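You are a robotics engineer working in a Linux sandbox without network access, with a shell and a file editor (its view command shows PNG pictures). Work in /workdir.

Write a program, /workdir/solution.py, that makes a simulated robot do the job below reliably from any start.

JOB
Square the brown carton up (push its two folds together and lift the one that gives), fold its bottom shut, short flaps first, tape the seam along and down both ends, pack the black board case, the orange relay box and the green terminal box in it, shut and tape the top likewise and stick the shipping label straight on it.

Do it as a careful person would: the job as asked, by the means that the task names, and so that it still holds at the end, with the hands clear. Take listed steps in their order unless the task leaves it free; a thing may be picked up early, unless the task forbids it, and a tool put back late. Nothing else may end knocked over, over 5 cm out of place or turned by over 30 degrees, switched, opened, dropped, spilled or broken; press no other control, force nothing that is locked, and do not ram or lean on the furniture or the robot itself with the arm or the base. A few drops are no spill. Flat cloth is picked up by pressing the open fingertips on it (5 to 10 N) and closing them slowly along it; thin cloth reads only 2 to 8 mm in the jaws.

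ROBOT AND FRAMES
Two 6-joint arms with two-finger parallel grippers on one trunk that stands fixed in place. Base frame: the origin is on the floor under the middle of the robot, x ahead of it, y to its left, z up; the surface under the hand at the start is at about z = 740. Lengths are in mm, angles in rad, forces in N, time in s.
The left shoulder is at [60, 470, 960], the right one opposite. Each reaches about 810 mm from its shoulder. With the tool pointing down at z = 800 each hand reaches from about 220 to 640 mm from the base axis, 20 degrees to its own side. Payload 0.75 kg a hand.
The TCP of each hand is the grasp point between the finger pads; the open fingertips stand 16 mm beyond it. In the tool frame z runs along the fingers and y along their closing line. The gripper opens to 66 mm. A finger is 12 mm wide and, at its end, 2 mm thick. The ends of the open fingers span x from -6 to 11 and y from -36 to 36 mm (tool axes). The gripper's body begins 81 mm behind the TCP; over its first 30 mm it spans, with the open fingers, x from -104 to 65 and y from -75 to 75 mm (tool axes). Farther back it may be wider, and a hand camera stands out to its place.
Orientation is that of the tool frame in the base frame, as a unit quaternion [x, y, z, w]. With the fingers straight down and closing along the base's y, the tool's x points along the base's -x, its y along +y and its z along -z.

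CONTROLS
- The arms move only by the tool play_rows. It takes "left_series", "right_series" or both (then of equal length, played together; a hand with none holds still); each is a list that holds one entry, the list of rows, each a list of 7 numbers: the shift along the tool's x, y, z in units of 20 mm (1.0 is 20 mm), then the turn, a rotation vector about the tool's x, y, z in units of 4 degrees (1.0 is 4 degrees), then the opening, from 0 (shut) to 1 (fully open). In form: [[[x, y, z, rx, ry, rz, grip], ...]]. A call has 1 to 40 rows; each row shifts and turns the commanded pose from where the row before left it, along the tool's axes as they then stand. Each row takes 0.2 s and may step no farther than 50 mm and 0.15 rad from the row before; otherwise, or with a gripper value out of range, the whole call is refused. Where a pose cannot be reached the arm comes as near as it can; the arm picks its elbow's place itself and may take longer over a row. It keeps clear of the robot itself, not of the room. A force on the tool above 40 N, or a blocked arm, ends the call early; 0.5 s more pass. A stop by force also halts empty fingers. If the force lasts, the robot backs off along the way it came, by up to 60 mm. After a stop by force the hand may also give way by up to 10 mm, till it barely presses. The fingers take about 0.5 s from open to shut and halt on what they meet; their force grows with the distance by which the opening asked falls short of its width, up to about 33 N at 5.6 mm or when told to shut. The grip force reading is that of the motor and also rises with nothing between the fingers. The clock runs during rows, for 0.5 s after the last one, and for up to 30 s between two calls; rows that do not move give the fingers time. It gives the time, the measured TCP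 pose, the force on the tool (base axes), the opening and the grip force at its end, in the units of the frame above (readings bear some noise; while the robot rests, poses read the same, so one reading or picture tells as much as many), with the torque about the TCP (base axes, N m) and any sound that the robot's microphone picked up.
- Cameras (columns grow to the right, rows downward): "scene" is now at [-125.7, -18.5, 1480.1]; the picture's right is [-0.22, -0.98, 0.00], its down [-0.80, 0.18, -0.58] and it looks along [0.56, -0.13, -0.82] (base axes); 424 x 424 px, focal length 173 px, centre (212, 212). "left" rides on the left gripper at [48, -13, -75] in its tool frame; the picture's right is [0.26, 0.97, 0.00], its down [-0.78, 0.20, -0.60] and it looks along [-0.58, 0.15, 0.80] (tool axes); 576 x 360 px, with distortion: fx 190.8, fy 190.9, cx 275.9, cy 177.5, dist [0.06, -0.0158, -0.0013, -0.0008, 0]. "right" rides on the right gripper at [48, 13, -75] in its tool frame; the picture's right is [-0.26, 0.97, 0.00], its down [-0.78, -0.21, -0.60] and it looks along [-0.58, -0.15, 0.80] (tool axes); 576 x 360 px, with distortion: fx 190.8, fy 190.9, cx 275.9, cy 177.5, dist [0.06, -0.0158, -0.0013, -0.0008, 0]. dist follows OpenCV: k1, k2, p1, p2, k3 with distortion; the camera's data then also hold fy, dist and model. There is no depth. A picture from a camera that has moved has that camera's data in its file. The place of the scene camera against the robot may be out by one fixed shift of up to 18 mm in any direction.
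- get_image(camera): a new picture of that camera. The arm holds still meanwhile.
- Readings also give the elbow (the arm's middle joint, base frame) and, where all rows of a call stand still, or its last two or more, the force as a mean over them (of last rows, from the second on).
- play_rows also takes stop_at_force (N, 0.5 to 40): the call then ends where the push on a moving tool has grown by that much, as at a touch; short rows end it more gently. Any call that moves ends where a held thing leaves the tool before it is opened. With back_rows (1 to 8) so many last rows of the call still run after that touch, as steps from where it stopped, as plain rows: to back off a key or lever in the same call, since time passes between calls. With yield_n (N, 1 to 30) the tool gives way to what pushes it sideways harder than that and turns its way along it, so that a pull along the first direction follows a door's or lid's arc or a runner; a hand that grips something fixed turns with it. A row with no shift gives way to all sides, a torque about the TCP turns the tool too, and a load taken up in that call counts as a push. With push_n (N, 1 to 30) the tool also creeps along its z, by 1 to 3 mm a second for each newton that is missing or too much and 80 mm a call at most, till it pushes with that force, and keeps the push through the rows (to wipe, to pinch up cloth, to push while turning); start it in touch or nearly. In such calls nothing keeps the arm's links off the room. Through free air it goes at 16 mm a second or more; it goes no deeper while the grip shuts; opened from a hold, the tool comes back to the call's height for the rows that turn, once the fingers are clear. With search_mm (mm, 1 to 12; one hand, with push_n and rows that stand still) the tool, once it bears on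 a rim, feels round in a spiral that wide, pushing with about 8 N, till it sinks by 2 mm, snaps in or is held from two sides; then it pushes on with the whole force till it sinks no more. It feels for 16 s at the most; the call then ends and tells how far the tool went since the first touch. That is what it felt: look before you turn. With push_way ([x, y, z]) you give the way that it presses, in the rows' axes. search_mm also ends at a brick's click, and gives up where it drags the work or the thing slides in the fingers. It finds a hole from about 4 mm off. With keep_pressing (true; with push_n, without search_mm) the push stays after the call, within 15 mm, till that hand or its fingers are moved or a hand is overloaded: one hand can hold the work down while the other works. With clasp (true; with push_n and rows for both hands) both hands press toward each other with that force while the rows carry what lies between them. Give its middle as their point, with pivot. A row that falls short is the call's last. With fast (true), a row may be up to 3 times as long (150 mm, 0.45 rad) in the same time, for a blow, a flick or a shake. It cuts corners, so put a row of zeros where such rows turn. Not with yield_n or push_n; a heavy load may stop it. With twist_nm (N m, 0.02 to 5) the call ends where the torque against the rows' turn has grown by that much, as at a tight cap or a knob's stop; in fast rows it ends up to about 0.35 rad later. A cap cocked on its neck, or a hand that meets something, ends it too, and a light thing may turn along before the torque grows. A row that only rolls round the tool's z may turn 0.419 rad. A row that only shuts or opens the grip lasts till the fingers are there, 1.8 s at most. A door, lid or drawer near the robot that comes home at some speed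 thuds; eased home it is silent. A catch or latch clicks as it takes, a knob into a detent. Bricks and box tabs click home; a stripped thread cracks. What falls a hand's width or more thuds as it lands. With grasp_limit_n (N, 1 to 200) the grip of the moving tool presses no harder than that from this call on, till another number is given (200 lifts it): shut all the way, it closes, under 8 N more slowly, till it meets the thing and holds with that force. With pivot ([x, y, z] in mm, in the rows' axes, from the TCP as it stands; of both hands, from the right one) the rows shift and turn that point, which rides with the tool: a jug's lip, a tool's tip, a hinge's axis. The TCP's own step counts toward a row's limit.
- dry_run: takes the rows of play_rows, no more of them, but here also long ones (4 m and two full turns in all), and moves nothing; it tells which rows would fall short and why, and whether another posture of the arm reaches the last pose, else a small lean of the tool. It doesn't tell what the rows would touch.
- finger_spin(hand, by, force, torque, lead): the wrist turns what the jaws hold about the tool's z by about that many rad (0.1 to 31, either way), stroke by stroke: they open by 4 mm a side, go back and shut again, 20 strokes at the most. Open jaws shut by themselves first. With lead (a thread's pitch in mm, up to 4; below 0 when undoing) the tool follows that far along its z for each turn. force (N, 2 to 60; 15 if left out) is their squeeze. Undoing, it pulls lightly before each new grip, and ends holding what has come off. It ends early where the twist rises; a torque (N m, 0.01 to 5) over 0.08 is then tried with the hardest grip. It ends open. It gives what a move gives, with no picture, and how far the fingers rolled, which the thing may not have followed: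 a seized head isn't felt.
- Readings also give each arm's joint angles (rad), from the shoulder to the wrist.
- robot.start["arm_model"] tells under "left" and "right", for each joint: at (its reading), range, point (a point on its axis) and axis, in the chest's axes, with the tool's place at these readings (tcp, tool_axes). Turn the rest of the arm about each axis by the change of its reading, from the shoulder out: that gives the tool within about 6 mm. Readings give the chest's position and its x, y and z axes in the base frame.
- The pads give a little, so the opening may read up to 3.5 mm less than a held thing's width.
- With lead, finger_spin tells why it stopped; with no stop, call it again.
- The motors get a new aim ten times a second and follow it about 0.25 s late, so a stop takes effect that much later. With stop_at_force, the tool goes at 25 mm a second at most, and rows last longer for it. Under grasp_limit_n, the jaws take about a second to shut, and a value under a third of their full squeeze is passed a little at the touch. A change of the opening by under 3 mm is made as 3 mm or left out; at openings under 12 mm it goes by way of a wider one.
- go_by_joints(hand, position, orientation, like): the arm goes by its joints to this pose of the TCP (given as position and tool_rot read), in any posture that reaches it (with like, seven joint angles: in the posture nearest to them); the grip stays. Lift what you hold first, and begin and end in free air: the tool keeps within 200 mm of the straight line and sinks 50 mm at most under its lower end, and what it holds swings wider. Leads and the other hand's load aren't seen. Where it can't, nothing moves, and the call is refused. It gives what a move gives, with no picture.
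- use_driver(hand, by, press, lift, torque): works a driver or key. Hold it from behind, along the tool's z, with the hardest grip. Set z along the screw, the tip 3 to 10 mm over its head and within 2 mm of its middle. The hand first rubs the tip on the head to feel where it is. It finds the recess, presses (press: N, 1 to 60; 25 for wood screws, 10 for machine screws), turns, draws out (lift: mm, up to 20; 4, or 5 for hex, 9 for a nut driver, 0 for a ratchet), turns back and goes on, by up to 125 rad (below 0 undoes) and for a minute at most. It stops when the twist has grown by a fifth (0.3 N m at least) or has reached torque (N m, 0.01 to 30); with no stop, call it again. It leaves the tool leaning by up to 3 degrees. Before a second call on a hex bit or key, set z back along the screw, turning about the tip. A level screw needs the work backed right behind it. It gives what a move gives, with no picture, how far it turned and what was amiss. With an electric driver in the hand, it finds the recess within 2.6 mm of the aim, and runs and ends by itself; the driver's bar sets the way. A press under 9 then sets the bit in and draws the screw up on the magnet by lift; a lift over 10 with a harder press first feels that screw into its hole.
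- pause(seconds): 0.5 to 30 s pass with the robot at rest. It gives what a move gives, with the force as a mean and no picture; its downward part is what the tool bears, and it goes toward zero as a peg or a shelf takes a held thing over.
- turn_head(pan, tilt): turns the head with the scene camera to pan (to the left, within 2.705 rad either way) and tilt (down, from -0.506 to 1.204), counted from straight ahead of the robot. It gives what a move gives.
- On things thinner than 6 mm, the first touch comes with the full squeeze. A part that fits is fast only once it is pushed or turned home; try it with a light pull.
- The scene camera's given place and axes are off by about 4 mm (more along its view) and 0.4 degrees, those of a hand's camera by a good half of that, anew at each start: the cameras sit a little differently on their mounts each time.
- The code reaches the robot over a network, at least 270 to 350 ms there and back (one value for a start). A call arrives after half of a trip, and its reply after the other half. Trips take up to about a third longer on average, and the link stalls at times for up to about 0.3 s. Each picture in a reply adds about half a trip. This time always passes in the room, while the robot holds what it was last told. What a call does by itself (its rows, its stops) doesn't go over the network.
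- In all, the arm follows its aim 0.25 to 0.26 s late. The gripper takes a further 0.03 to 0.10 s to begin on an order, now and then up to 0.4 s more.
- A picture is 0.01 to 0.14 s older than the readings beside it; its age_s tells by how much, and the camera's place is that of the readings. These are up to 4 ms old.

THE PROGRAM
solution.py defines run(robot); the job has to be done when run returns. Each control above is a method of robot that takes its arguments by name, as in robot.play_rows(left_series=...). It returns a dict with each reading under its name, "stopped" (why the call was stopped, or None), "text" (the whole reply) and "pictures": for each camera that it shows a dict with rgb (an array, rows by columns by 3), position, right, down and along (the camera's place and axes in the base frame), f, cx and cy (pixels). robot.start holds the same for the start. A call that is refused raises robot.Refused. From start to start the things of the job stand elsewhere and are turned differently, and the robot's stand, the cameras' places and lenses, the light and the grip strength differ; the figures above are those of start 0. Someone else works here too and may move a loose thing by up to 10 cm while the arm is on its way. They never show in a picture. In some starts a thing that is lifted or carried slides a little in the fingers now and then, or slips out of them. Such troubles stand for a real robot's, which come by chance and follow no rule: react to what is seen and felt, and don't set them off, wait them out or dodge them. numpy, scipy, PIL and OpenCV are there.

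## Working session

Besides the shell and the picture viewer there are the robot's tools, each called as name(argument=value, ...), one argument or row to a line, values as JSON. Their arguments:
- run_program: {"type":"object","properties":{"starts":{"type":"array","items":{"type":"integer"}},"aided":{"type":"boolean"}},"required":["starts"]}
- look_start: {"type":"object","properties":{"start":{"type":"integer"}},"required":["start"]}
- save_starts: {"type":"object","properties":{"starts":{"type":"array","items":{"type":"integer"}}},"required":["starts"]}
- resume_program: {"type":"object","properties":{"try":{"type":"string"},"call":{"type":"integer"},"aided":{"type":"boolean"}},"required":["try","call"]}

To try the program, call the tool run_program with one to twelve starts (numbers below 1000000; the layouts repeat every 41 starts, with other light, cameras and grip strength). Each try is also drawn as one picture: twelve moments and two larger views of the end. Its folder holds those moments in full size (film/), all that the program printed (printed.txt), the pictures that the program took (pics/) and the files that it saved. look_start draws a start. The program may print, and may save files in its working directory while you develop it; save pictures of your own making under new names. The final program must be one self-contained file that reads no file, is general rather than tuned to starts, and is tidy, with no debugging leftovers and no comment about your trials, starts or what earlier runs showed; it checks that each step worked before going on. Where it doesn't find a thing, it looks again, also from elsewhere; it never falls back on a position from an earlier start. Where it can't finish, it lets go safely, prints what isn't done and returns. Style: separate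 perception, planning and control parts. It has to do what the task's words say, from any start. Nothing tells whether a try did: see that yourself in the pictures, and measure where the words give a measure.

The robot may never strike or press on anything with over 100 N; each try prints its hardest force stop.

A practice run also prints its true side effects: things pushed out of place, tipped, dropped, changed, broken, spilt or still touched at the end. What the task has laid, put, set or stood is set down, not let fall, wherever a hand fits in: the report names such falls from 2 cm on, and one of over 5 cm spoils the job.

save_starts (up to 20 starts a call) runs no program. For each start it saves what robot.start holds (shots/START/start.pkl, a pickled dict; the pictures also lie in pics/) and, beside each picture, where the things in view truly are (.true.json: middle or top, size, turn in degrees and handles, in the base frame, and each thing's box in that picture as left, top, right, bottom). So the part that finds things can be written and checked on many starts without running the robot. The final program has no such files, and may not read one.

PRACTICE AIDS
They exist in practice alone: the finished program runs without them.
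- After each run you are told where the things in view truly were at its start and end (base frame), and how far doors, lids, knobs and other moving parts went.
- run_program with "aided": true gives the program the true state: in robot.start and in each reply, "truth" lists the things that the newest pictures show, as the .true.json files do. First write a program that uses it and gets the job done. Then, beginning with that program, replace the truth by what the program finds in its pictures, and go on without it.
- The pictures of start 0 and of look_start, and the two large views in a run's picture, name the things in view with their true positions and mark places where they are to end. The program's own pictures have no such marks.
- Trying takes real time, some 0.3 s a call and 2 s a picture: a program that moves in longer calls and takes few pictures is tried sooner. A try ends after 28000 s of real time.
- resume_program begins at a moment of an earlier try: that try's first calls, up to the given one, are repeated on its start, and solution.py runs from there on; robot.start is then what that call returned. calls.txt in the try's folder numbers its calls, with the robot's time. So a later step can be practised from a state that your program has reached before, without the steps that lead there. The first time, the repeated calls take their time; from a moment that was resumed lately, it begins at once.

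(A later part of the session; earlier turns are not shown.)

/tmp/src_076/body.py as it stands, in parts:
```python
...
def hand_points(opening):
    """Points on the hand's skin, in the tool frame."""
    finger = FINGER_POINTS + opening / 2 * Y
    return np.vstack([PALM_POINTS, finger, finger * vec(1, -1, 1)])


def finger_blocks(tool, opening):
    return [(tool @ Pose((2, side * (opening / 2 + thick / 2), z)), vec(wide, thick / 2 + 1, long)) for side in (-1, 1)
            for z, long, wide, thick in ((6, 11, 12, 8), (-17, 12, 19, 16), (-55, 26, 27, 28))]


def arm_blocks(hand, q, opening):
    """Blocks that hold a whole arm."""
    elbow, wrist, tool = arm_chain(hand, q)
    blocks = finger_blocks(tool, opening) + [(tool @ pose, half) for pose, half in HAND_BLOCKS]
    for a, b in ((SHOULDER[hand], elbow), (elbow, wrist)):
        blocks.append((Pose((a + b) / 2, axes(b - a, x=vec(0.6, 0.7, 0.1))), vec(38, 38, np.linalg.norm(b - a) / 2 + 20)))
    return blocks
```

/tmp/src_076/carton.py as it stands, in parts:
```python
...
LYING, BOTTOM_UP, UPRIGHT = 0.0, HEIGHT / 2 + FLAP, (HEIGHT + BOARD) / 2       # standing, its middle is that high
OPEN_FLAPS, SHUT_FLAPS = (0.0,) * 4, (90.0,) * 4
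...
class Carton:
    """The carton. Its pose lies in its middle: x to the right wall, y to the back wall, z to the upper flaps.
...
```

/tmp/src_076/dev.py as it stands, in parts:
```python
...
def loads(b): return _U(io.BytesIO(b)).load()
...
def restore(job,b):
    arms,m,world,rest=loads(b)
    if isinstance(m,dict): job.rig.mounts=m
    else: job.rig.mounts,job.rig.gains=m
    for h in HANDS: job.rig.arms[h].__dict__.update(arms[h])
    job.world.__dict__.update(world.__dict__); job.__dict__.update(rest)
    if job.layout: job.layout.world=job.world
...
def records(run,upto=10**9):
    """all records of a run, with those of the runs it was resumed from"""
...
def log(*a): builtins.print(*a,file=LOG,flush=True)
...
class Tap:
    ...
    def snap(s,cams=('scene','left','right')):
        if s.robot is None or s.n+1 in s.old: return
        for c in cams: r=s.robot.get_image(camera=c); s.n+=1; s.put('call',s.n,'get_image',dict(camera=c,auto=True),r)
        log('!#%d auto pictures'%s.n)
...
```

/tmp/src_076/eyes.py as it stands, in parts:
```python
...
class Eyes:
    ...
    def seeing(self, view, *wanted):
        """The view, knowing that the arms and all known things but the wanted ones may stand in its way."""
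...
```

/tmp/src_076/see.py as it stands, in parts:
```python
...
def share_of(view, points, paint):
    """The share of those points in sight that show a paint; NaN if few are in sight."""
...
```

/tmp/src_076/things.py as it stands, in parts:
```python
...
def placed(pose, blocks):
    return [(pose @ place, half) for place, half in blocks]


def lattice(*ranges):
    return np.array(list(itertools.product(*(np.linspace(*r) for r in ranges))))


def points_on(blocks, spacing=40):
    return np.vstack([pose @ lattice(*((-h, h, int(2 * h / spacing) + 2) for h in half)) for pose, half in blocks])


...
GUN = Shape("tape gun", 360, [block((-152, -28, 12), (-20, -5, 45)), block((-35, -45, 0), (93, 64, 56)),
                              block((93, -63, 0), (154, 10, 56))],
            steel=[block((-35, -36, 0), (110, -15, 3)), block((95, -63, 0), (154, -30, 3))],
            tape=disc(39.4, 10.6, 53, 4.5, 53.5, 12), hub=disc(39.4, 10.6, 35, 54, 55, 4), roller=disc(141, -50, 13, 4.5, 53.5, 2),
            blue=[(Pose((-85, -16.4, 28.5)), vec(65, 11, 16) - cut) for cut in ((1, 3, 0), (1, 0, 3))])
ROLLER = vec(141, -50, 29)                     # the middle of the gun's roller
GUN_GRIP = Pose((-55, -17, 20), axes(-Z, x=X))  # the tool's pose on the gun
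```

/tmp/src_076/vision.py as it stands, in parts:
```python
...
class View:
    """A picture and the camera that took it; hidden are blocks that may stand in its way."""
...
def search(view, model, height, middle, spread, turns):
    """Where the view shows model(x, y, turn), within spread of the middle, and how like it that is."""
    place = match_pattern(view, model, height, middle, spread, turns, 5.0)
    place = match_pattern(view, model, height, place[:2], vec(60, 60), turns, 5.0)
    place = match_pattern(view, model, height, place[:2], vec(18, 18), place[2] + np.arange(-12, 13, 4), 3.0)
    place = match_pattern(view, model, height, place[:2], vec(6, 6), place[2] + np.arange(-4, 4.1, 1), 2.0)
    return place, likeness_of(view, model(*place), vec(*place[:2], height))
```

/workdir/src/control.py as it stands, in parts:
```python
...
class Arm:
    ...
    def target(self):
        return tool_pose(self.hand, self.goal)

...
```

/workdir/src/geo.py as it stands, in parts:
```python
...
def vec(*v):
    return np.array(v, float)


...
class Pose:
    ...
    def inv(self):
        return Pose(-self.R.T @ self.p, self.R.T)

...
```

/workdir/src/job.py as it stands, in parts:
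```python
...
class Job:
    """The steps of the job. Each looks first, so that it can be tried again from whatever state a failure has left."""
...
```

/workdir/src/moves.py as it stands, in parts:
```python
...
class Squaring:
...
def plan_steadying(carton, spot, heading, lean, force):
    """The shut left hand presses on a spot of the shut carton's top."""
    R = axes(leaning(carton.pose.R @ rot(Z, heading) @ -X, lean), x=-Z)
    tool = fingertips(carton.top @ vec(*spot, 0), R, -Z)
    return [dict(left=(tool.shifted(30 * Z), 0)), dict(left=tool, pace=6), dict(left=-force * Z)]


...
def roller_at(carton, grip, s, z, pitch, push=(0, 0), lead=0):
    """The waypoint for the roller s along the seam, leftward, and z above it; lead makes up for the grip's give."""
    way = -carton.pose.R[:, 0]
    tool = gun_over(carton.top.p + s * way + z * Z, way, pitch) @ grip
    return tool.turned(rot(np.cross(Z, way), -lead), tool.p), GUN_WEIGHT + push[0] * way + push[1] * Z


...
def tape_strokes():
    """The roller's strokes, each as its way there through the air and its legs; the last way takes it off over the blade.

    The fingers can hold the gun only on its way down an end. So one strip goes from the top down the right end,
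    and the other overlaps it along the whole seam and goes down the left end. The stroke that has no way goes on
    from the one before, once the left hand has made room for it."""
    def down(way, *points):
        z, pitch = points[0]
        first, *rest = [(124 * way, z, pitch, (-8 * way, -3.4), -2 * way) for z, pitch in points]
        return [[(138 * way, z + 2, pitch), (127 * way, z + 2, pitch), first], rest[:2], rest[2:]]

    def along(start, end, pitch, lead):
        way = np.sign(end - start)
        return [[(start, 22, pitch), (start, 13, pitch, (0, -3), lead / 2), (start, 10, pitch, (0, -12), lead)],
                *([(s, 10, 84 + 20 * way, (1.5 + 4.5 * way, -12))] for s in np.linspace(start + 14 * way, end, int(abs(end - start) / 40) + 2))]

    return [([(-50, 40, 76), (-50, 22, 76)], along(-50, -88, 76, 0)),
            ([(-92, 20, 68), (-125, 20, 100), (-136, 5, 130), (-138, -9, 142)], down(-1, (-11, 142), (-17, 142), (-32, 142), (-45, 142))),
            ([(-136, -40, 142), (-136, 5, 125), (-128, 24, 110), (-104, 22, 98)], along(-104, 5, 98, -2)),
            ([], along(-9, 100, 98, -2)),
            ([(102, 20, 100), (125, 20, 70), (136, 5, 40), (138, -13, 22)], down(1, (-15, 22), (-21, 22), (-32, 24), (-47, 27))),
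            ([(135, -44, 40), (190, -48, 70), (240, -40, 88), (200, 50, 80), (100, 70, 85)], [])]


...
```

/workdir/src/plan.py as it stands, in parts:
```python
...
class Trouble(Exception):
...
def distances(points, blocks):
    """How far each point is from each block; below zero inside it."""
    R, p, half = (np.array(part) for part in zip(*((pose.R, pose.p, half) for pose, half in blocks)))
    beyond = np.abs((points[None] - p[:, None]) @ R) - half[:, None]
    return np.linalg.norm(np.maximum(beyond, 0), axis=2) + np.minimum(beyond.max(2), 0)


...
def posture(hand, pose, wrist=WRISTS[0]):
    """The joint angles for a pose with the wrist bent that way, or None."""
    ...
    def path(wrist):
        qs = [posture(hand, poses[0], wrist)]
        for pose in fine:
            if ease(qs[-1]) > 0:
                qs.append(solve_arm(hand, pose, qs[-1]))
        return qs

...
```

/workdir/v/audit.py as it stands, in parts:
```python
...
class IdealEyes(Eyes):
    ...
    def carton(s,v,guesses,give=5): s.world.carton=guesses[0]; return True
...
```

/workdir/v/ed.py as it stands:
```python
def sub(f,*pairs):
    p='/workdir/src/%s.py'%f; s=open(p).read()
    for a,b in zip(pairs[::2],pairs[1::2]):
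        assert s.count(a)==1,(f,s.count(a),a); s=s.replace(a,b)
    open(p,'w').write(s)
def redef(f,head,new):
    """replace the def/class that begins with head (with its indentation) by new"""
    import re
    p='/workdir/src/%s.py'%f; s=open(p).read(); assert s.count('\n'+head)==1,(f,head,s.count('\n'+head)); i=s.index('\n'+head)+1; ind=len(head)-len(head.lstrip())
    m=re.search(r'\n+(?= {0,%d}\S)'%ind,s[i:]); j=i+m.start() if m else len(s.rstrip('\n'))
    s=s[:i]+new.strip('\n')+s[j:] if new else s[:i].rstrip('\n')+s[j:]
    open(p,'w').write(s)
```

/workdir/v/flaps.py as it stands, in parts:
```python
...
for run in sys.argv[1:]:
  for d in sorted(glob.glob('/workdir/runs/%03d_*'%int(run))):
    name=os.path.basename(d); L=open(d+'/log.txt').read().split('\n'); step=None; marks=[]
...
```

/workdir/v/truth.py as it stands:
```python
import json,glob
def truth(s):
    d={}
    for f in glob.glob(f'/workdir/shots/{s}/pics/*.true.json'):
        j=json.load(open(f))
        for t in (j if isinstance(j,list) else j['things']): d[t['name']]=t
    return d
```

```bash
cd /workdir && ./lg 77_5 369 412 2>/dev/null | grep -E "heard|share" | cut -c1-150; ./lg 77_11 2>/dev/null | awk '/^@5/{p=1} /^@6/{p=0} p'| grep -E "heard|share" | cut -c1-150; cat v/show.py | head -40; python3 v/show.py 077_start5 2 1 298 283 z600 @378,-162,914
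```

```text
!#369 L(358 -113 931) e(4 -2 0)1 F(-2 4 24) R(444 -280 1104) e(-4 10 -3)4 F(5 -0 7) g21.6 heard: rip
!#370 L(358 -113 931) e(4 -2 0)1 F(-2 3 24) R(432 -256 1105) e(-2 5 0)3 F(-1 -6 5) g21.6 heard: rip
!#371 L(358 -113 931) e(4 -2 0)1 F(-2 4 23) R(420 -226 1106) e(-1 7 2)2 F(-1 -8 6) g21.6 heard: rip
!#379 L(403 -78 928) e(-3 -3 -0)1 F(-8 7 27) R(401 -193 1106) e(-3 7 0)2 F(-1 -7 2) g21.6 heard: rip
!#380 L(403 -78 928) e(-3 -3 -0)1 F(-7 6 26) R(386 -163 1106) e(-5 8 -0)3 F(-0 -7 4) g21.6 heard: rip
!#392 L(406 -75 928) e(1 -0 -0)1 F(-2 1 28) R(262 103 1006) e(7 -0 1)2 F(-1 17 -5) g22.5 heard: snap, rip
!#393 L(406 -75 928) e(1 -0 -0)1 F(-3 2 29) R(262 100 992) e(5 -0 -1)1 F(-3 8 1) g22.2 heard: rip
!#395 L(406 -76 929) e(0 -1 0)1 F(2 -2 28) R(299 18 1165) e(-50 104 -19)6 F(2 14 -6) g21.9 heard: snap
*404 share scene tape 0.86
*407 share left tape 1.0
*412 share right tape 1.0
!#236 L(342 -114 930) e(-7 -5 -1)1 F(-2 3 24) R(398 -184 1129) e(-0 4 6)1 F(1 3 13) g21.8 heard: rip
!#237 L(341 -114 930) e(-8 -5 -1)1 F(-1 1 28) R(391 -165 1119) e(4 -2 -0)2 F(-2 -2 4) g21.8 heard: rip
!#238 L(341 -114 929) e(-8 -5 -1)1 F(-1 0 28) R(399 -186 1120) e(2 -1 0)2 F(2 8 4) g21.8 heard: rip
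!#247 L(349 -112 930) e(0 -3 -0)1 F(1 -4 23) R(511 -423 995) e(-1 4 -3)3 F(7 -6 -4) g22.7 heard: rip
!#248 L(350 -111 930) e(1 -2 -1)1 F(2 -2 23) R(511 -422 975) e(-1 5 -2)3 F(2 -5 2) g22.7 heard: rip
!#260 L(351 -111 930) e(2 -2 -1)1 F(1 -3 26) R(455 -310 1119) e(2 -3 0)3 F(1 2 9) g21.8 heard: snap, rip
!#261 L(350 -111 930) e(1 -2 -1)1 F(-2 3 24) R(453 -305 1109) e(-2 8 -3)2 F(0 -1 8) g21.8 heard: rip
!#262 L(350 -111 930) e(1 -2 -1)1 F(-2 4 23) R(442 -282 1110) e(0 1 0)1 F(0 -6 10) g21.8 heard: rip
!#263 L(350 -111 931) e(2 -3 0)1 F(-2 4 25) R(428 -254 1110) e(1 2 1)1 F(0 -7 5) g21.8 heard: rip
!#264 L(350 -111 931) e(2 -3 0)1 F(-2 2 24) R(414 -225 1111) e(1 2 1)1 F(-1 -9 6) g21.8 heard: rip, rip
!#272 L(400 -71 928) e(1 -2 -0)1 F(-3 5 26) R(397 -193 1110) e(-1 1 -0)1 F(-1 -10 6) g21.8 heard: rip
!#273 L(400 -71 928) e(1 -3 -0)1 F(-3 4 27) R(385 -166 1111) e(1 -0 1)0 F(0 -10 6) g21.8 heard: rip
!#274 L(400 -71 927) e(1 -3 -1)1 F(-3 4 27) R(371 -136 1112) e(1 1 1)0 F(1 -9 7) g21.8 heard: rip
!#284 L(403 -69 928) e(4 -1 -0)1 F(2 -4 28) R(260 114 1006) e(6 -2 0)2 F(-3 20 -8) g22.5 heard: rip
!#285 L(403 -69 928) e(4 -1 -0)1 F(2 -3 29) R(263 110 996) e(8 -3 1)2 F(-3 18 -5) g22.5 heard: rip
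!#287 L(402 -69 928) e(4 -1 -1)2 F(-5 6 28) R(294 31 1165) e(-51 108 -22)6 F(-0 4 -10) g22.0 heard: snap
*296 share scene tape 1.0
*299 share left tape 1.0
*304 share right tape 1.0
"""show.py RUN cols scale calls... [o]  (o: overlay what the world held after the look); a:b ranges; cameras by s/l/r suffix"""
import sys; sys.path.insert(0,'/workdir/v')
from lib import *
run,cols,sc=sys.argv[1],int(sys.argv[2]),float(sys.argv[3]); a=sys.argv[4:]; over='o' in a; zoom=[float(x[1:]) for x in a if x[0]=='z']; at=[vec(*map(float,x[1:].split(','))) for x in a if x[0]=='@']
a=[x for x in a if x[0] not in 'oz@']
def want(n,cam):
    for x in a:
        c=x[-1] if x[-1] in 'slr' else None; x=x.rstrip('slr')
        if (c is None or c==cam[0]) and (int(x.split(':')[0] or 0)<=n<=int(x.split(':')[1] or 9999) if ':' in x else int(x)==n): return True
pics={}; after={}
for r in records(run):
    if r[0]=='start': start0=r[2]
    if r[0]=='call' and r[2]=='get_image' and want(r[1],r[3]['camera']): pics[r[1]]=(r[3]['camera'],r[4]['pictures'][r[3]['camera']])
    if r[0]=='eye':
        for n in range(r[3],r[1]+1):
            if n in pics and (n>r[3] or r[7]): after[n]=r[6]
W,H=int(576*sc),int(360*sc); ims=[]
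for n,(cam,p) in pics.items():
    im=p['rgb']; M=np.array([[sc,0,(sc-1)/2],[0,sc,(sc-1)/2]]); v=View(p); focus=at[0] if at else vec(420,-150,800)
    if n in after:
        job=Job(types.SimpleNamespace(start=start0)); restore(job,after[n]); v=View(p,job.rig.mounts[cam],job.rig.arms.get(cam))
    if cam=='scene' or zoom:
        u=v.project(focus[None])[0]; k=W/(p['f']*(1000 if cam=='scene' and not zoom else zoom[0])/np.linalg.norm(focus-v.pose.p)); M=np.array([[k,0,W/2-k*u[0]],[0,k,H/2-k*u[1]]])
    if cam!='scene' and p['down'][2]>-.3: M=-M; M[:,2]+=(W,H)
    im=cv2.warpAffine(im,M,(W,H),flags=cv2.INTER_CUBIC)
    if over and n in after:
        Wd=job.world; models=[s.painted(pose) for s,pose in Wd.places.items()]+[s.painted(job.rig.arms[h].pose@g.inv()) for h,(s,g) in Wd.loads.items()]+([Wd.carton.painted()] if Wd.carton else [])
        for m in models:
            for paint in m:
                o=Outline(m,paint,v.pose.p,[],8.); P=o.points[(o.points-v.pose.p)@v.pose.R[:,2]>10]
                for u in v.project(P)@M[:,:2].T+M[:,2]: cv2.circle(im,tuple(map(int,u.round())),1,(255,0,0),-1)
    cv2.putText(im,'#%d %s'%(n,cam[0]),(4,14),0,.5,(255,255,0),1,cv2.LINE_AA); ims.append(im)
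tile(ims,min(cols,len(ims))); print(list(pics))
[283, 298]
```

View /workdir/v/a.png

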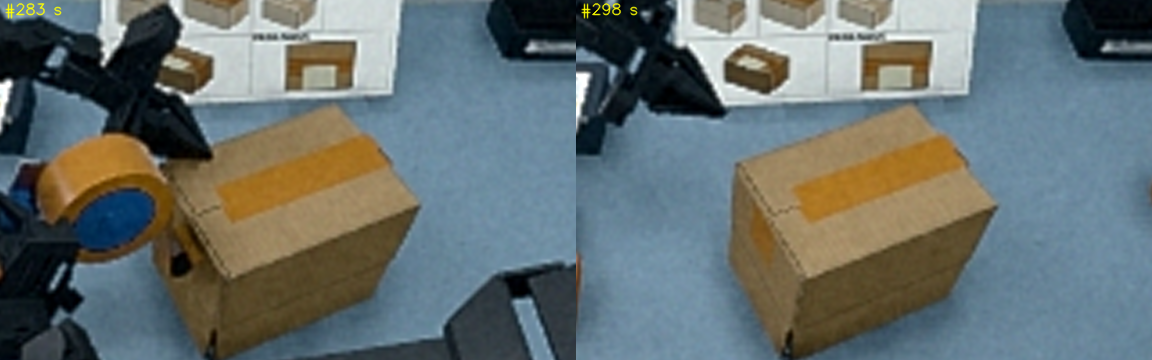

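```bash
cd /workdir && for d in runs/07[0-6]_*; do echo -n "$(basename $d | sed s/_start/_/):$(grep 'share scene tape' $d/log.txt | awk '{printf "%s,",$5}') "; done; echo; cat > /tmp/g1.py <<'EOF'
import sys; sys.path.insert(0,'/workdir/v')
from lib import *
c=Carton(vec(385,-170,-65),BOTTOM_UP,90,SHUT_FLAPS)
for spec in (((-75,58),-40,60,21),((-62,56),-40,60,26),((-62,60),-40,60,26),((-68,60),-40,60,26),((-62,60),-50,60,26)):
    tool=plan_steadying(c,*spec)[1]['left']; pts=np.vstack([points_on(finger_blocks(tool,0),5)]); pts2=tool@hand_points(0)
    o=[]
    for s in (0,20,40,60,80,100):
        t=roller_at(c,GUN_GRIP,s,10,104)[0]; gun=t@GUN_GRIP.inv()
        o.append('%d:%.0f/%.0f'%(s,distances(pts2,placed(gun,GUN.hull)).min(),distances(t@hand_points(22),arm_blocks('left',posture('left',tool),0)).min()))
    print(spec,*o)
gun=roller_at(c,GUN_GRIP,60,10,104)[0]@GUN_GRIP.inv()
for b in placed(c.top.inv()@gun,GUN.hull): p=points_on([b]); print(p.min(0),p.max(0))
EOF
python3 /tmp/g1.py; ./lg 77_5 374 392 2>/dev/null | cut -c1-150
```

```text
070_0: 071_0: 072_0: 073_0: 074_0: 075_0: 076_0:1.0,1.0, 076_10:1.0,1.0, 076_11: 076_15: 076_16:1.0,1.0, 076_18:0.86,1.0,1.0, 076_25:1.0,1.0, 076_4:1.0,1.0, 076_5: 076_6:1.0,1.0, 076_7:1.0,1.0, 076_8:1.0,1.0, 
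((-75, 58), -40, 60, 21) 0:60/172 20:44/155 40:30/139 60:24/124 80:24/110 100:24/95
((-62, 56), -40, 60, 26) 0:48/160 20:33/143 40:22/128 60:22/113 80:22/99 100:22/85
((-62, 60), -40, 60, 26) 0:50/162 20:36/145 40:26/130 60:26/116 80:26/101 100:26/87
((-68, 60), -40, 60, 26) 0:55/167 20:40/150 40:28/135 60:26/120 80:26/106 100:26/92
((-62, 60), -50, 60, 26) 0:50/155 20:36/139 40:26/125 60:25/112 80:25/100 100:25/88
[  0.3 -16.  155.3] [ 54.5  17.  289. ]
[-43.5 -27.   29. ] [ 93.2  29.  179.6]
[-75.8 -27.  -17.1] [ 9.8 29.  59.7]
09:26:04
== 077_start5
#374 L(340 -61 981) e(2 1 -2)1
#375 L(407 -74 959) e(2 1 1)0
#376 L(406 -74 959) e(1 0 1)0
#377 L(406 -75 929) e(1 -0 1)0
#378 L(405 -76 929) e(-0 -2 0)1 F(-4 3 27)
!#379 L(403 -78 928) e(-3 -3 -0)1 F(-8 7 27) R(401 -193 1106) e(-3 7 0)2 F(-1 -7 2) g21.6 heard: rip
!#380 L(403 -78 928) e(-3 -3 -0)1 F(-7 6 26) R(386 -163 1106) e(-5 8 -0)3 F(-0 -7 4) g21.6 heard: rip
#381 L(403 -79 928) e(-3 -4 -0)1 F(-5 6 26) R(369 -131 1102) e(-8 12 -4)2 F(-1 -2 -3) g21.6
#382 L(404 -78 929) e(-1 -3 -0)1 F(2 1 29) R(289 45 1100) e(35 -74 94)32 F(-0 -12 -6) g21.6
#383 L(404 -78 929) e(-1 -3 -0)1 F(0 -1 28) R(254 120 1012) e(-0 1 6)4 F(-1 -9 -2) g21.6
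#384 right
#385 scene
#386 left
*386 gun_grip (2 1 -1)(1 1 0) f0.68
#387 scene
*387 carton bu (377 -165 -64) a87 (90 90 90 90) err(-2 -5 0 1) a88 f0.99
#388 L(404 -78 929) e(-1 -3 0)1 F(1 -1 29) R(248 119 1009) e(-2 2 3)3 F(0 17 -10) g21.6
#389 R(248 116 1008) e(-1 -0 2)0 F(-0 12 -10) g21.6
#390 R(250 115 1007) e(1 -1 1)0 F(-0 -13 -1) g21.6
#391 R(250 116 1007) e(1 -0 1)1 F(0 -9 -1) g21.6
!#392 L(406 -75 928) e(1 -0 -0)1 F(-2 1 28) R(262 103 1006) e(7 -0 1)2 F(-1 17 -5) g22.5 heard: snap, rip
```

```bash
cd /workdir && cat > v/tapes.py <<'EOF'
"""tapes.py RUN...: each taping pass in short: r rip, S snap, . silent, | new look; with the roller's z force and miss"""
import sys,glob,re,os
for run in sys.argv[1:]:
  for d in sorted(glob.glob('/workdir/runs/%03d_*'%int(run))):
    o=''; step=''
    for l in open(d+'/log.txt'):
        if l.startswith('@'): step=l.split()[0]
        if step not in('@5','@12'): continue
        if 'gun_grip' in l: o+=' | '
        elif m:=re.search(r'L\(.*R\(.*e\(\S+ \S+ (\S+)\)\d+ F\(\S+ \S+ (\S+)\)',l):
            if o: o+=('S' if 'snap' in l else '')+('r%s '%m[2] if 'rip' in l else '.%s '%m[2] if int(m[2])>3 or o.count('|')==3 else '.')
        elif 'share scene tape' in l: print(os.path.basename(d)[1:].replace('start',''),step,o,l.split()[-1]); o=''
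EOF
python3 v/tapes.py 76 77
```

```text
76_0 @5  | .r12 r4 r4 .. | .r-7 r2 ... | .-11 Sr8 r7 r3 r5 r6 r8 .8 r4 .-0 .4  | r-4 r-2 .6 .6 r2 ....4 . | .r8 r4 r4 .. | .r-5 r2 ... | .Sr9 r7 r2 r5 r6 r6 r6 .8 r-3 . | .r-8 r2 r0 S.. 1.0
76_0 @12  | .r8 r7 r2 .. | .r-2 r2 Sr2 .. | .-13 Sr10 r7 r4 r9 r6 r8 r5 r6 .-2 .-1  | .r-8 r1 Sr3 S.. 1.0
76_10 @5  | .r11 r4 r5 .. | .r-4 r2 ... | .-12 Sr8 r6 r9 r4 .4 r6 r4 r4 .-4 .-3  | .r-7 .r-1 S.. 1.0
76_10 @12  | .r10 r6 r2 .. | .r0 r3 Sr3 r-11 . | .-13 Sr5 r8 r6 r7 r7 r6 r6 r8 .-2 .0  | .r-8 r0 Sr-1 S.. 1.0
76_16 @5  | .r11 r4 r3 .. | .r-5 r2 ... | .-10 Sr7 r6 r2 r5 r5 r7 r5 r7 .-4 .-2  | .r-6 r-1 r-8 S.. 1.0
76_16 @12  | .r11 r6 r2 .. | .r0 r3 Sr2 .. | .-12 Sr10 r5 r8 r8 r6 r7 r5 .9 .-2 .-0  | .r-8 r2 Sr1 S.. 1.0
76_18 @5  | .r10 r3 r4 .. | .r-4 ..S.. | .-11 r10 r5 r1 r-0 r0 r5 .3 .6 .-4 .-3  | .Sr-7 .r-8 S.. 0.86
76_18 @5  | .r11 r2 r4 .. | .r-6 r3 ... | .-12 Sr11 r8 r11 r8 r5 r6 r7 r7 .-5 .-2  | .r-7 .r-8 S.. 1.0
76_18 @12  | .r13 r4 r0 .. | .r-4 Sr3 r4 .. | .-16 Sr12 r9 r2 r8 r8 r8 r7 .11 .-2 .1  | .r-12 .Sr5 S.. 1.0
76_25 @5  | .r8 r4 r3 .. | .r-3 r2 ... | Sr-11 .8 r6 r1 r6 r6 r7 r6 r5 .-4 .-2  | .r-8 r2 r1 S.. 1.0
76_25 @12  | .r12 r6 r1 .. | .r-1 r4 Sr2 .. | .-13 Sr9 r6 r2 r3 r6 r7 r6 r6 .-2 .1  | .r-10 r2 Sr1 S.. 1.0
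76_4 @5  | .r11 r6 r5 .. | .r-3 r1 ... | .-11 Sr7 r10 r9 r8 r8 r8 r8 r9 .-4 .-2  | .r-7 .r-4 S.. 1.0
76_4 @12  | .r10 r9 r4 .. | .r-0 r3 Sr3 .. | .-12 Sr6 r10 r12 r6 r9 r11 r5 .11 .-1 .-0  | .r-10 r2 Sr-0 S.. 1.0
76_6 @5  | .r10 r4 r4 .. | .r-0 r3 ... | .-12 Sr13 r10 r9 r5 r7 r7 r4 r7 .-4 .-3  | .r-5 r-2 r-8 S.. 1.0
76_6 @12  | .r12 r6 r-1 .. | .r2 Sr3 r3 .. | .-14 Sr11 r4 r7 r4 r3 r7 r7 r8 .-3 .1  | .r-10 .Sr-0 Sr-8 . 1.0
76_7 @5  | .r10 r5 r3 .. | .r-4 ..S.. | .-11 r8 r7 r9 r6 r6 r6 r7 r9 .-4 .-3  | .r-8 r-6 .S.. 1.0
76_7 @12  | .r10 r8 r0 .. | .r1 Sr3 r3 .. | .-13 Sr10 r7 r7 r8 r7 r7 r6 .10 .-3 .1  | .r-10 r-0 Sr-10 S.. 1.0
76_8 @5  | .r10 r3 r5 .. | .r-8 r3 ... | .-11 Sr7 r4 r3 r6 r5 .5 .6 .1 .-6  | .r14 r5 r9 .6 .....7 . | .r10 r5 r3 .. | .r-5 r1 ... | .r8 r7 r3 r5 r6 r6 r2 r3 .. | .r-7 r4 .S.. 1.0
76_8 @12  | .r11 r7 r2 .. | .r0 r2 Sr3 .. | .-14 Sr6 r4 r6 r7 r4 r7 r6 r6 .-3 .-1  | .r-10 r1 Sr-0 S.. 1.0
77_11 @5  | .r13 r4 r4 .. | .r-4 r2 ... | .-12 Sr9 r8 r10 r5 r6 r6 r6 r7 .-3 .-1  | .r-8 r-5 .S.. 1.0
77_5 @5  | .r12 r5 r4 .. | .r-5 r2 ... | .-13 r12 r8 r1 r7 r6 r6 r5 .5 .-5 .-3  | .Sr-7 r2 .S.. 0.86
77_5 @5  | .r12 r4 r4 .. | .r-6 r3 ... | .-12 Sr8 r6 r7 r5 r6 r2 r4 .-3 .-6 .-2  | .Sr-5 r1 .S.. 0.86
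```

```bash
cd /workdir && cat > /tmp/x1.py <<'EOF'

SNAP=lambda n,job: job.rig.arms['right'].push[2]<-4 and job.rig.robot.live and job.rig.robot.out and 'series' in str(job.rig.robot.reply.keys())+'series' and 'left_position' in job.rig.robot.reply
_roll=Job.roll
def roll(self,legs):
    for leg in legs:
        _roll(self,[leg]); log('  rise %.1f'%self.rise, leg[-1][:2])
    if legs[-1][-1][0]==138: self.rig.robot.snap(); raise SystemExit
Job.roll=roll
EOF
./mk 77_5 5 274 exp=/tmp/x1.py
```

```text
resume 077_start5 call 274
09:27:31 2816 lines
```

resume_program(
  try="077_start5",
  call=274,
  aided=true,
)

```text
start 5: the program ran to its end; ended at 678 s after 17 calls; force stops 0; side effects: sp carton back bottom is still touched; sp gun is still touched; picture: runs/078_start5/film.png
truly, at the start (base frame, mm): black board case middle [373.0, 312.0, 753.0], turned -4.0 degrees; brown carton inside top [438.0, -21.0, 818.0], turned -126.0 degrees; orange relay box middle [340.0, 151.0, 757.0], turned 79.0 degrees; green terminal box middle [436.0, 206.0, 755.0], turned 1.0 degrees; shipping label middle [594.0, 204.0, 815.0], turned -94.0 degrees; brown carton back bottom flap middle [314.0, -117.0, 751.0], turned to 0.0 degrees (shut 90.0, open 0.0); brown carton back wall middle [384.0, -168.0, 751.0], turned to 178.0 degrees (shut 90.0, open 0.0); brown carton front bottom flap middle [402.0, 4.0, 742.0], turned to 0.0 degrees (shut 90.0, open 0.0); brown carton left bottom flap middle [425.0, 31.0, 748.0], turned to 0.0 degrees (shut 90.0, open 0.0); brown carton left wall middle [492.0, -18.0, 748.0], turned to 2.0 degrees (shut 90.0, open 0.0); brown carton back top flap middle [454.0, -218.0, 751.0], turned to 0.0 degrees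 (shut 90.0, open 0.0); brown carton front top flap middle [542.0, -97.0, 742.0], turned to 0.0 degrees (shut 90.0, open 0.0); brown carton left top flap middle [559.0, -66.0, 748.0], turned to 0.0 degrees (shut 90.0, open 0.0); label feeder middle [620.0, 202.0, 777.0], turned -94.0 degrees; blue tape gun middle [453.0, -396.0, 769.0], turned 11.0 degrees
truly, at the end (base frame, mm): brown carton middle [308.0, -186.0, 864.0], turned -65.0 degrees; black board case middle [373.0, 312.0, 753.0], turned -4.0 degrees; brown carton inside top [377.0, -153.0, 906.0], turned -65.0 degrees; orange relay box middle [338.0, 175.0, 757.0], turned 1.0 degrees; green terminal box middle [436.0, 206.0, 755.0], turned 1.0 degrees; shipping label middle [594.0, 204.0, 815.0], turned -94.0 degrees; brown carton left bottom flap middle [346.0, -90.0, 908.0], turned to 90.0 degrees (shut 90.0, open 0.0); brown carton back bottom flap middle [415.0, -142.0, 912.0], turned to 90.3 degrees (shut 90.0, open 0.0); blue tape gun middle [271.0, 61.0, 1000.0], turned -68.0 degrees; brown carton back wall middle [449.0, -126.0, 864.0], turned to 92.3 degrees (shut 90.0, open 0.0); brown carton left wall middle [331.0, -55.0, 864.0], turned to 87.7 degrees (shut 90.0, open 0.0); brown carton front bottom flap middle [343.0, -170.0, 912.0], turned to 90.2 degrees (shut 90.0, open 0.0); brown carton left top flap middle [331.0, -55.0, 781.0], turned to 0.2 degrees (shut 90.0, open 0.0); brown carton back top flap middle [449.0, -126.0, 778.0], turned to 0.6 degrees (shut 90.0, open 0.0); brown carton front top flap middle [308.0, -186.0, 778.0], turned to -0.2 degrees (shut 90.0, open 0.0); label feeder middle [620.0, 202.0, 777.0], turned -94.0 degrees
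truly, parts that move: brown carton back bottom flap turns from 90 (shut) to 0 (open) degrees: 0 at the start, -3.6 to 90.3 on the way, 90.3 at the end; brown carton back wall turns from 90 (shut) to 0 (open) degrees: 178 at the start, 45 to 178 on the way, 92.3 at the end; brown carton front bottom flap turns from 90 (shut) to 0 (open) degrees: 0 at the start, -0.6 to 90.3 on the way, 90.2 at the end; brown carton left bottom flap turns from 90 (shut) to 0 (open) degrees: 0 at the start, 0 to 97.5 on the way, 90 at the end; brown carton left wall turns from 90 (shut) to 0 (open) degrees: 2 at the start, 2 to 135.1 on the way, 87.7 at the end; brown carton back top flap turns from 90 (shut) to 0 (open) degrees: 0 at the start, -0.3 to 3.3 on the way, 0.6 at the end; brown carton front top flap turns from 90 (shut) to 0 (open) degrees: 0 at the start, -2.6 to 3.1 on the way, -0.2 at the end; brown carton left top flap turns from 90 (shut) to 0 (open) degrees: 0 at the start, 0 to 0.2 on the way, 0.2 at the end
```

```bash
cd /workdir; cut -c1-170 runs/078_start5/log.txt | tail -24; python3 v/show.py 078_start5 3 0.8 275:300l 275:300s z330 @345,-90,914
```

```text
!#268 L(357 -115 931) e(2 -3 0)1 F(-4 8 22) R(419 -228 1105) e(-0 2 0)2 F(-1 -7 6) g21.6 heard: rip 
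  rise -0.7 (np.float64(5.0), 10)
#269 L(336 -67 984) e(-0 -1 1)0 |carton (309 -186 864) y-65 t90 
#270 scene 
*270 carton bu (378 -161 -65) a87 (90 90 90 90) err(-2 -5 0 -0) a88  f0.94 
#271 L(337 -66 984) e(1 0 1)0 
#272 L(405 -70 959) e(1 1 0)0 
#273 L(406 -70 930) e(1 1 1)0 
!#274 L(406 -72 929) e(1 -1 1)1 F(-3 2 27) heard: rip 
!#275 L(404 -73 928) e(0 -1 -0)1 F(-5 6 26) R(402 -195 1106) e(-0 2 1)1 F(0 -6 3) g21.6 heard: rip 
!#278 auto pictures
  rise 0.1 (np.float64(36.66666666666667), 10)
!#279 L(405 -73 928) e(0 -2 -0)1 F(-4 4 27) R(389 -166 1106) e(-0 2 0)1 F(-0 -9 6) g21.6 heard: rip 
!#282 auto pictures
  rise 0.2 (np.float64(68.33333333333334), 10)
!#283 L(405 -73 929) e(1 -2 1)1 F(-4 3 27) R(377 -138 1107) e(1 2 2)1 F(1 -9 7) g21.6 heard: rip 
!#286 auto pictures
  rise 1.2 (np.float64(100.0), 10)
#287 L(407 -72 928) e(2 -1 -0)1 F(-2 2 29) R(287 50 1090) e(34 -69 85)29 F(-0 -12 -4) g21.6 
#288 L(406 -72 928) e(2 -1 -0)1 F(-0 -0 28) R(256 116 1009) e(4 -4 4)2 F(-0 -14 -1) g21.6 
  rise 0.0 (138, -13)
!#291 auto pictures
! exit 
@end (#291, 676 s, cpu 5)
[276, 277, 280, 281, 284, 285, 289, 290]
```

View /workdir/v/a.png

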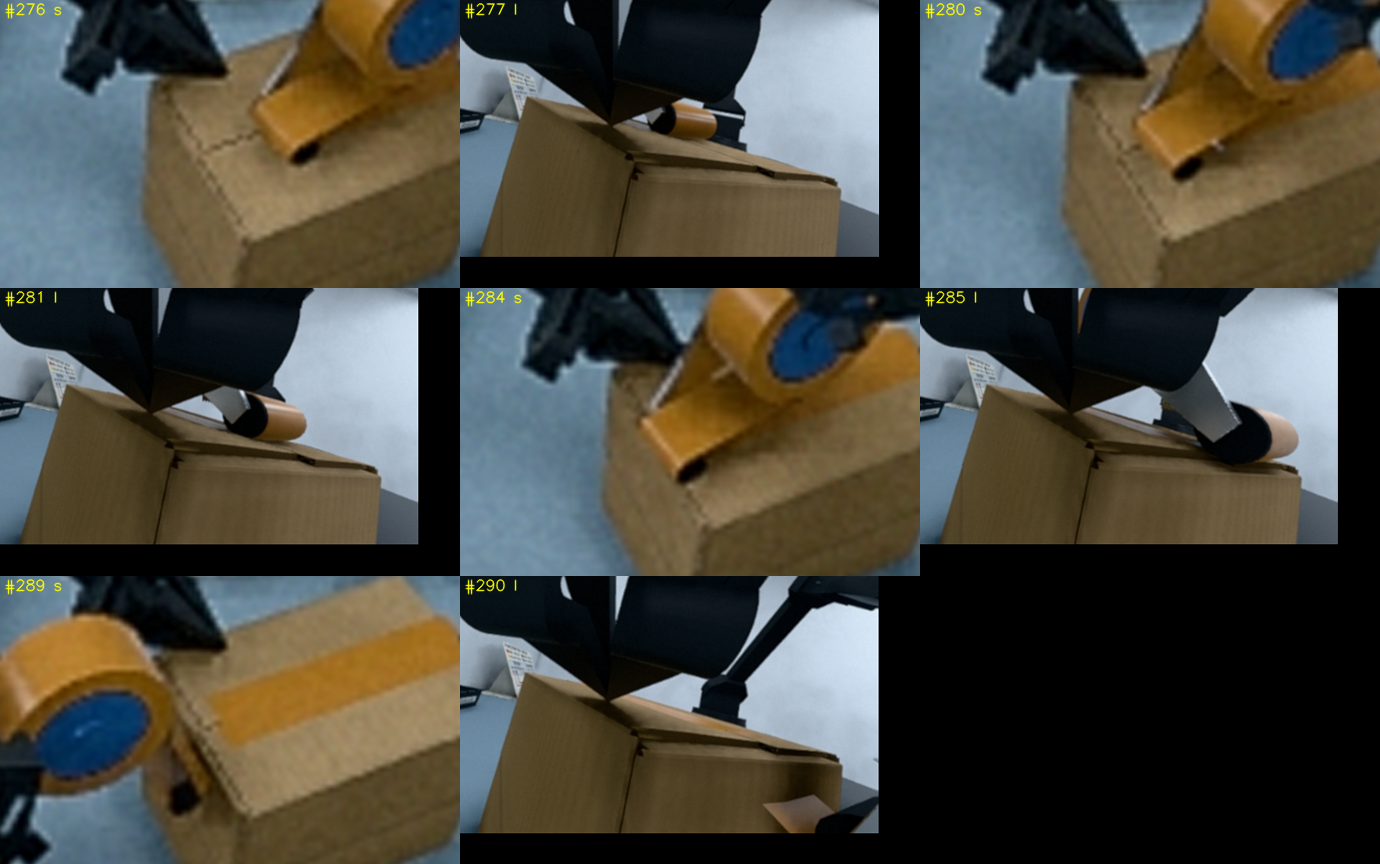

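```bash
cd /workdir && cat > v/seamend.py <<'EOF'
import sys; sys.path.insert(0,'/workdir/v')
from lib import *
import os
for run in sys.argv[1:]:
  for d in sorted(glob.glob('/workdir/runs/%03d_*'%int(run))):
    name=os.path.basename(d); last=None
    for r in records(name):
        if r[0]=='start': start0=r[2]
        if r[0]=='call' and r[2]=='get_image' and r[3]['camera']=='scene': last=r[4]['pictures']['scene']
        if r[0]=='eye' and r[2]=='carton':
            job=Job(types.SimpleNamespace(start=start0)); restore(job,r[6]); W=job.world
            if W.loads.get('right',(0,))[0] is not GUN: continue
            roller=W.carton.top.inv()@(job.right.target@W.loads['right'][1].inv()@ROLLER)
            if roller[0]>-125: continue
            v=job.eyes.seeing(View(last,job.rig.mounts['scene'],None,job.rig.gains['scene']),Carton)
            print(name,r[1],'bu' if W.carton.stance==BOTTOM_UP else 'up',*['%d:%s'%(s,'%.1f'%share_of(v,W.carton.top@lattice((-s,0,1),(-10,10,5),(0,0,1)),'tape')) for s in range(60,112,5)],flush=True)
EOF
time python3 v/seamend.py 76 77 | sed 's/1\.0/#/g; s/0\.0/-/g; s/nan/?/g'
```

```text
076_start0 262 bu 60:0.2 65:0.4 70:0.4 75:0.4 80:? 85:? 90:? 95:? 100:? 105:? 110:?
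076_start0 404 bu 60:# 65:# 70:# 75:# 80:# 85:? 90:? 95:? 100:? 105:? 110:?
076_start0 799 up 60:# 65:# 70:# 75:# 80:# 85:# 90:# 95:# 100:? 105:? 110:?
076_start10 264 bu 60:# 65:# 70:# 75:# 80:# 85:# 90:# 95:# 100:? 105:? 110:?
076_start10 620 up 60:# 65:# 70:# 75:# 80:# 85:# 90:# 95:# 100:# 105:? 110:?
076_start16 414 bu 60:# 65:# 70:# 75:# 80:# 85:# 90:# 95:? 100:? 105:? 110:?
076_start16 781 up 60:# 65:# 70:# 75:# 80:# 85:# 90:# 95:# 100:? 105:? 110:?
076_start18 278 bu 60:# 65:# 70:# 75:0.6 80:- 85:- 90:- 95:? 100:? 105:? 110:?
076_start18 385 bu 60:# 65:# 70:# 75:# 80:# 85:# 90:# 95:# 100:? 105:? 110:?
076_start18 778 up 60:# 65:# 70:# 75:# 80:# 85:# 90:# 95:? 100:? 105:? 110:?
076_start25 322 bu 60:# 65:# 70:# 75:# 80:# 85:# 90:# 95:? 100:? 105:? 110:?
076_start25 681 up 60:# 65:# 70:# 75:# 80:# 85:# 90:# 95:? 100:? 105:? 110:?
076_start4 288 bu 60:# 65:# 70:# 75:# 80:# 85:# 90:# 95:? 100:? 105:? 110:?
076_start4 640 up 60:# 65:# 70:# 75:# 80:# 85:# 90:# 95:- 100:? 105:? 110:?
076_start6 280 bu 60:# 65:# 70:# 75:# 80:# 85:# 90:# 95:# 100:? 105:? 110:?
076_start6 669 up 60:# 65:# 70:# 75:# 80:# 85:# 90:# 95:# 100:? 105:? 110:?
076_start7 238 bu 60:# 65:# 70:# 75:# 80:# 85:# 90:# 95:? 100:? 105:? 110:?
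076_start7 569 up 60:# 65:# 70:# 75:# 80:# 85:# 90:# 95:# 100:? 105:? 110:?
076_start8 448 bu 60:# 65:# 70:# 75:# 80:# 85:# 90:# 95:# 100:? 105:? 110:?
076_start8 802 up 60:# 65:# 70:# 75:# 80:# 85:# 90:# 95:# 100:# 105:? 110:?
077_start11 280 bu 60:# 65:# 70:# 75:# 80:# 85:# 90:# 95:? 100:? 105:? 110:?
077_start5 283 bu 60:# 65:# 70:# 75:0.6 80:- 85:- 90:? 95:? 100:? 105:? 110:?
077_start5 387 bu 60:# 65:# 70:# 75:0.6 80:- 85:- 90:- 95:- 100:? 105:? 110:?
real	0m4.885s
user	0m1.360s
sys	0m1.003s
```

```bash
cd /workdir && python3 - <<'EOF'
import sys; sys.path.insert(0,'/workdir/v')
from ed import *
sub('moves','''    def along(start, end, pitch, lead):
        way = np.sign(end - start)
''','''    def along(pitch, lead, start, *stops):
        way = np.sign(stops[0] - start)
''',' for s in np.linspace(start + 14 * way, end, int(abs(end - start) / 40) + 2))]',' for s in stops)]',
'along(-50, -88, 76, 0)','along(76, 0, -50, -64, -88)','along(-104, 5, 98, -2)','along(98, -2, -104, -90, -58, -27, 5)','along(-9, 100, 98, -2)','along(98, -2, -9, 5, 34, 62, 86, 98)',
'[(102, 20, 100), (125','[(100, 20, 100), (125')
EOF
./mk; v/aud 3 20 | cut -c1-200
```

```text
09:45:06 2808 lines
find the carton and learn the arms 0.0 s cpu 11.4
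find the other things 14.5 s cpu 15.0
square the carton up 2.8 s cpu 143.2
stand it bottom up 0.2 s cpu 167.4
fold its bottom shut 0.6 s cpu 258.0
tape its bottom 3.3 s cpu 469.0
turn it over 0.3 s cpu 548.2
open it wide 0.7 s cpu 601.0
pack the black board case 1.1 s cpu 679.2
pack the orange relay box 1.3 s cpu 760.6
pack the green terminal box 1.2 s cpu 841.4
fold its top shut 0.5 s cpu 947.2
tape its top 1.0 s cpu 1138.4
put the tape gun back 0.1 s cpu 1162.6
stick the label on 0.7 s cpu 1284.2
clear the hands 0.0 s cpu 1284.2
3 (346 -207 -80) 1284s cpu28 flat(360 -210 -68) work(345 -190 -71) Dlr g:L(540 150 180) Gs T35/21 | square up/ease left=9 square up/q3 left=7 stand up/ease right=11 foldhut/ease left=7 foldhut/ease ri
find the carton and learn the arms 0.0 s cpu 13.2
find the other things 0.4 s cpu 16.8
square the carton up 3.6 s cpu 229.4
stand it bottom up 2.0 s cpu 257.2
fold its bottom shut 0.7 s cpu 347.6
tape its bottom 1.1 s cpu 538.2
turn it over 0.3 s cpu 617.0
open it wide 0.7 s cpu 670.6
pack the black board case 1.0 s cpu 749.2
pack the orange relay box 1.2 s cpu 831.8
pack the green terminal box 1.1 s cpu 909.4
fold its top shut 0.8 s cpu 1016.4
tape its top 1.1 s cpu 1207.8
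put the tape gun back 0.1 s cpu 1232.6
stick the label on 0.5 s cpu 1351.8
clear the hands 0.0 s cpu 1351.8
20 (392 -149 22) 1352s cpu15 flat(405 -130 -72) work(385 -170 -65) Dlr Gs o:L(300 150 30) Gs T0/47 | square up/ease left=6 square up/ease right=10 square up/q3 left=15 stand up/ease right=11 foldhut/e
```

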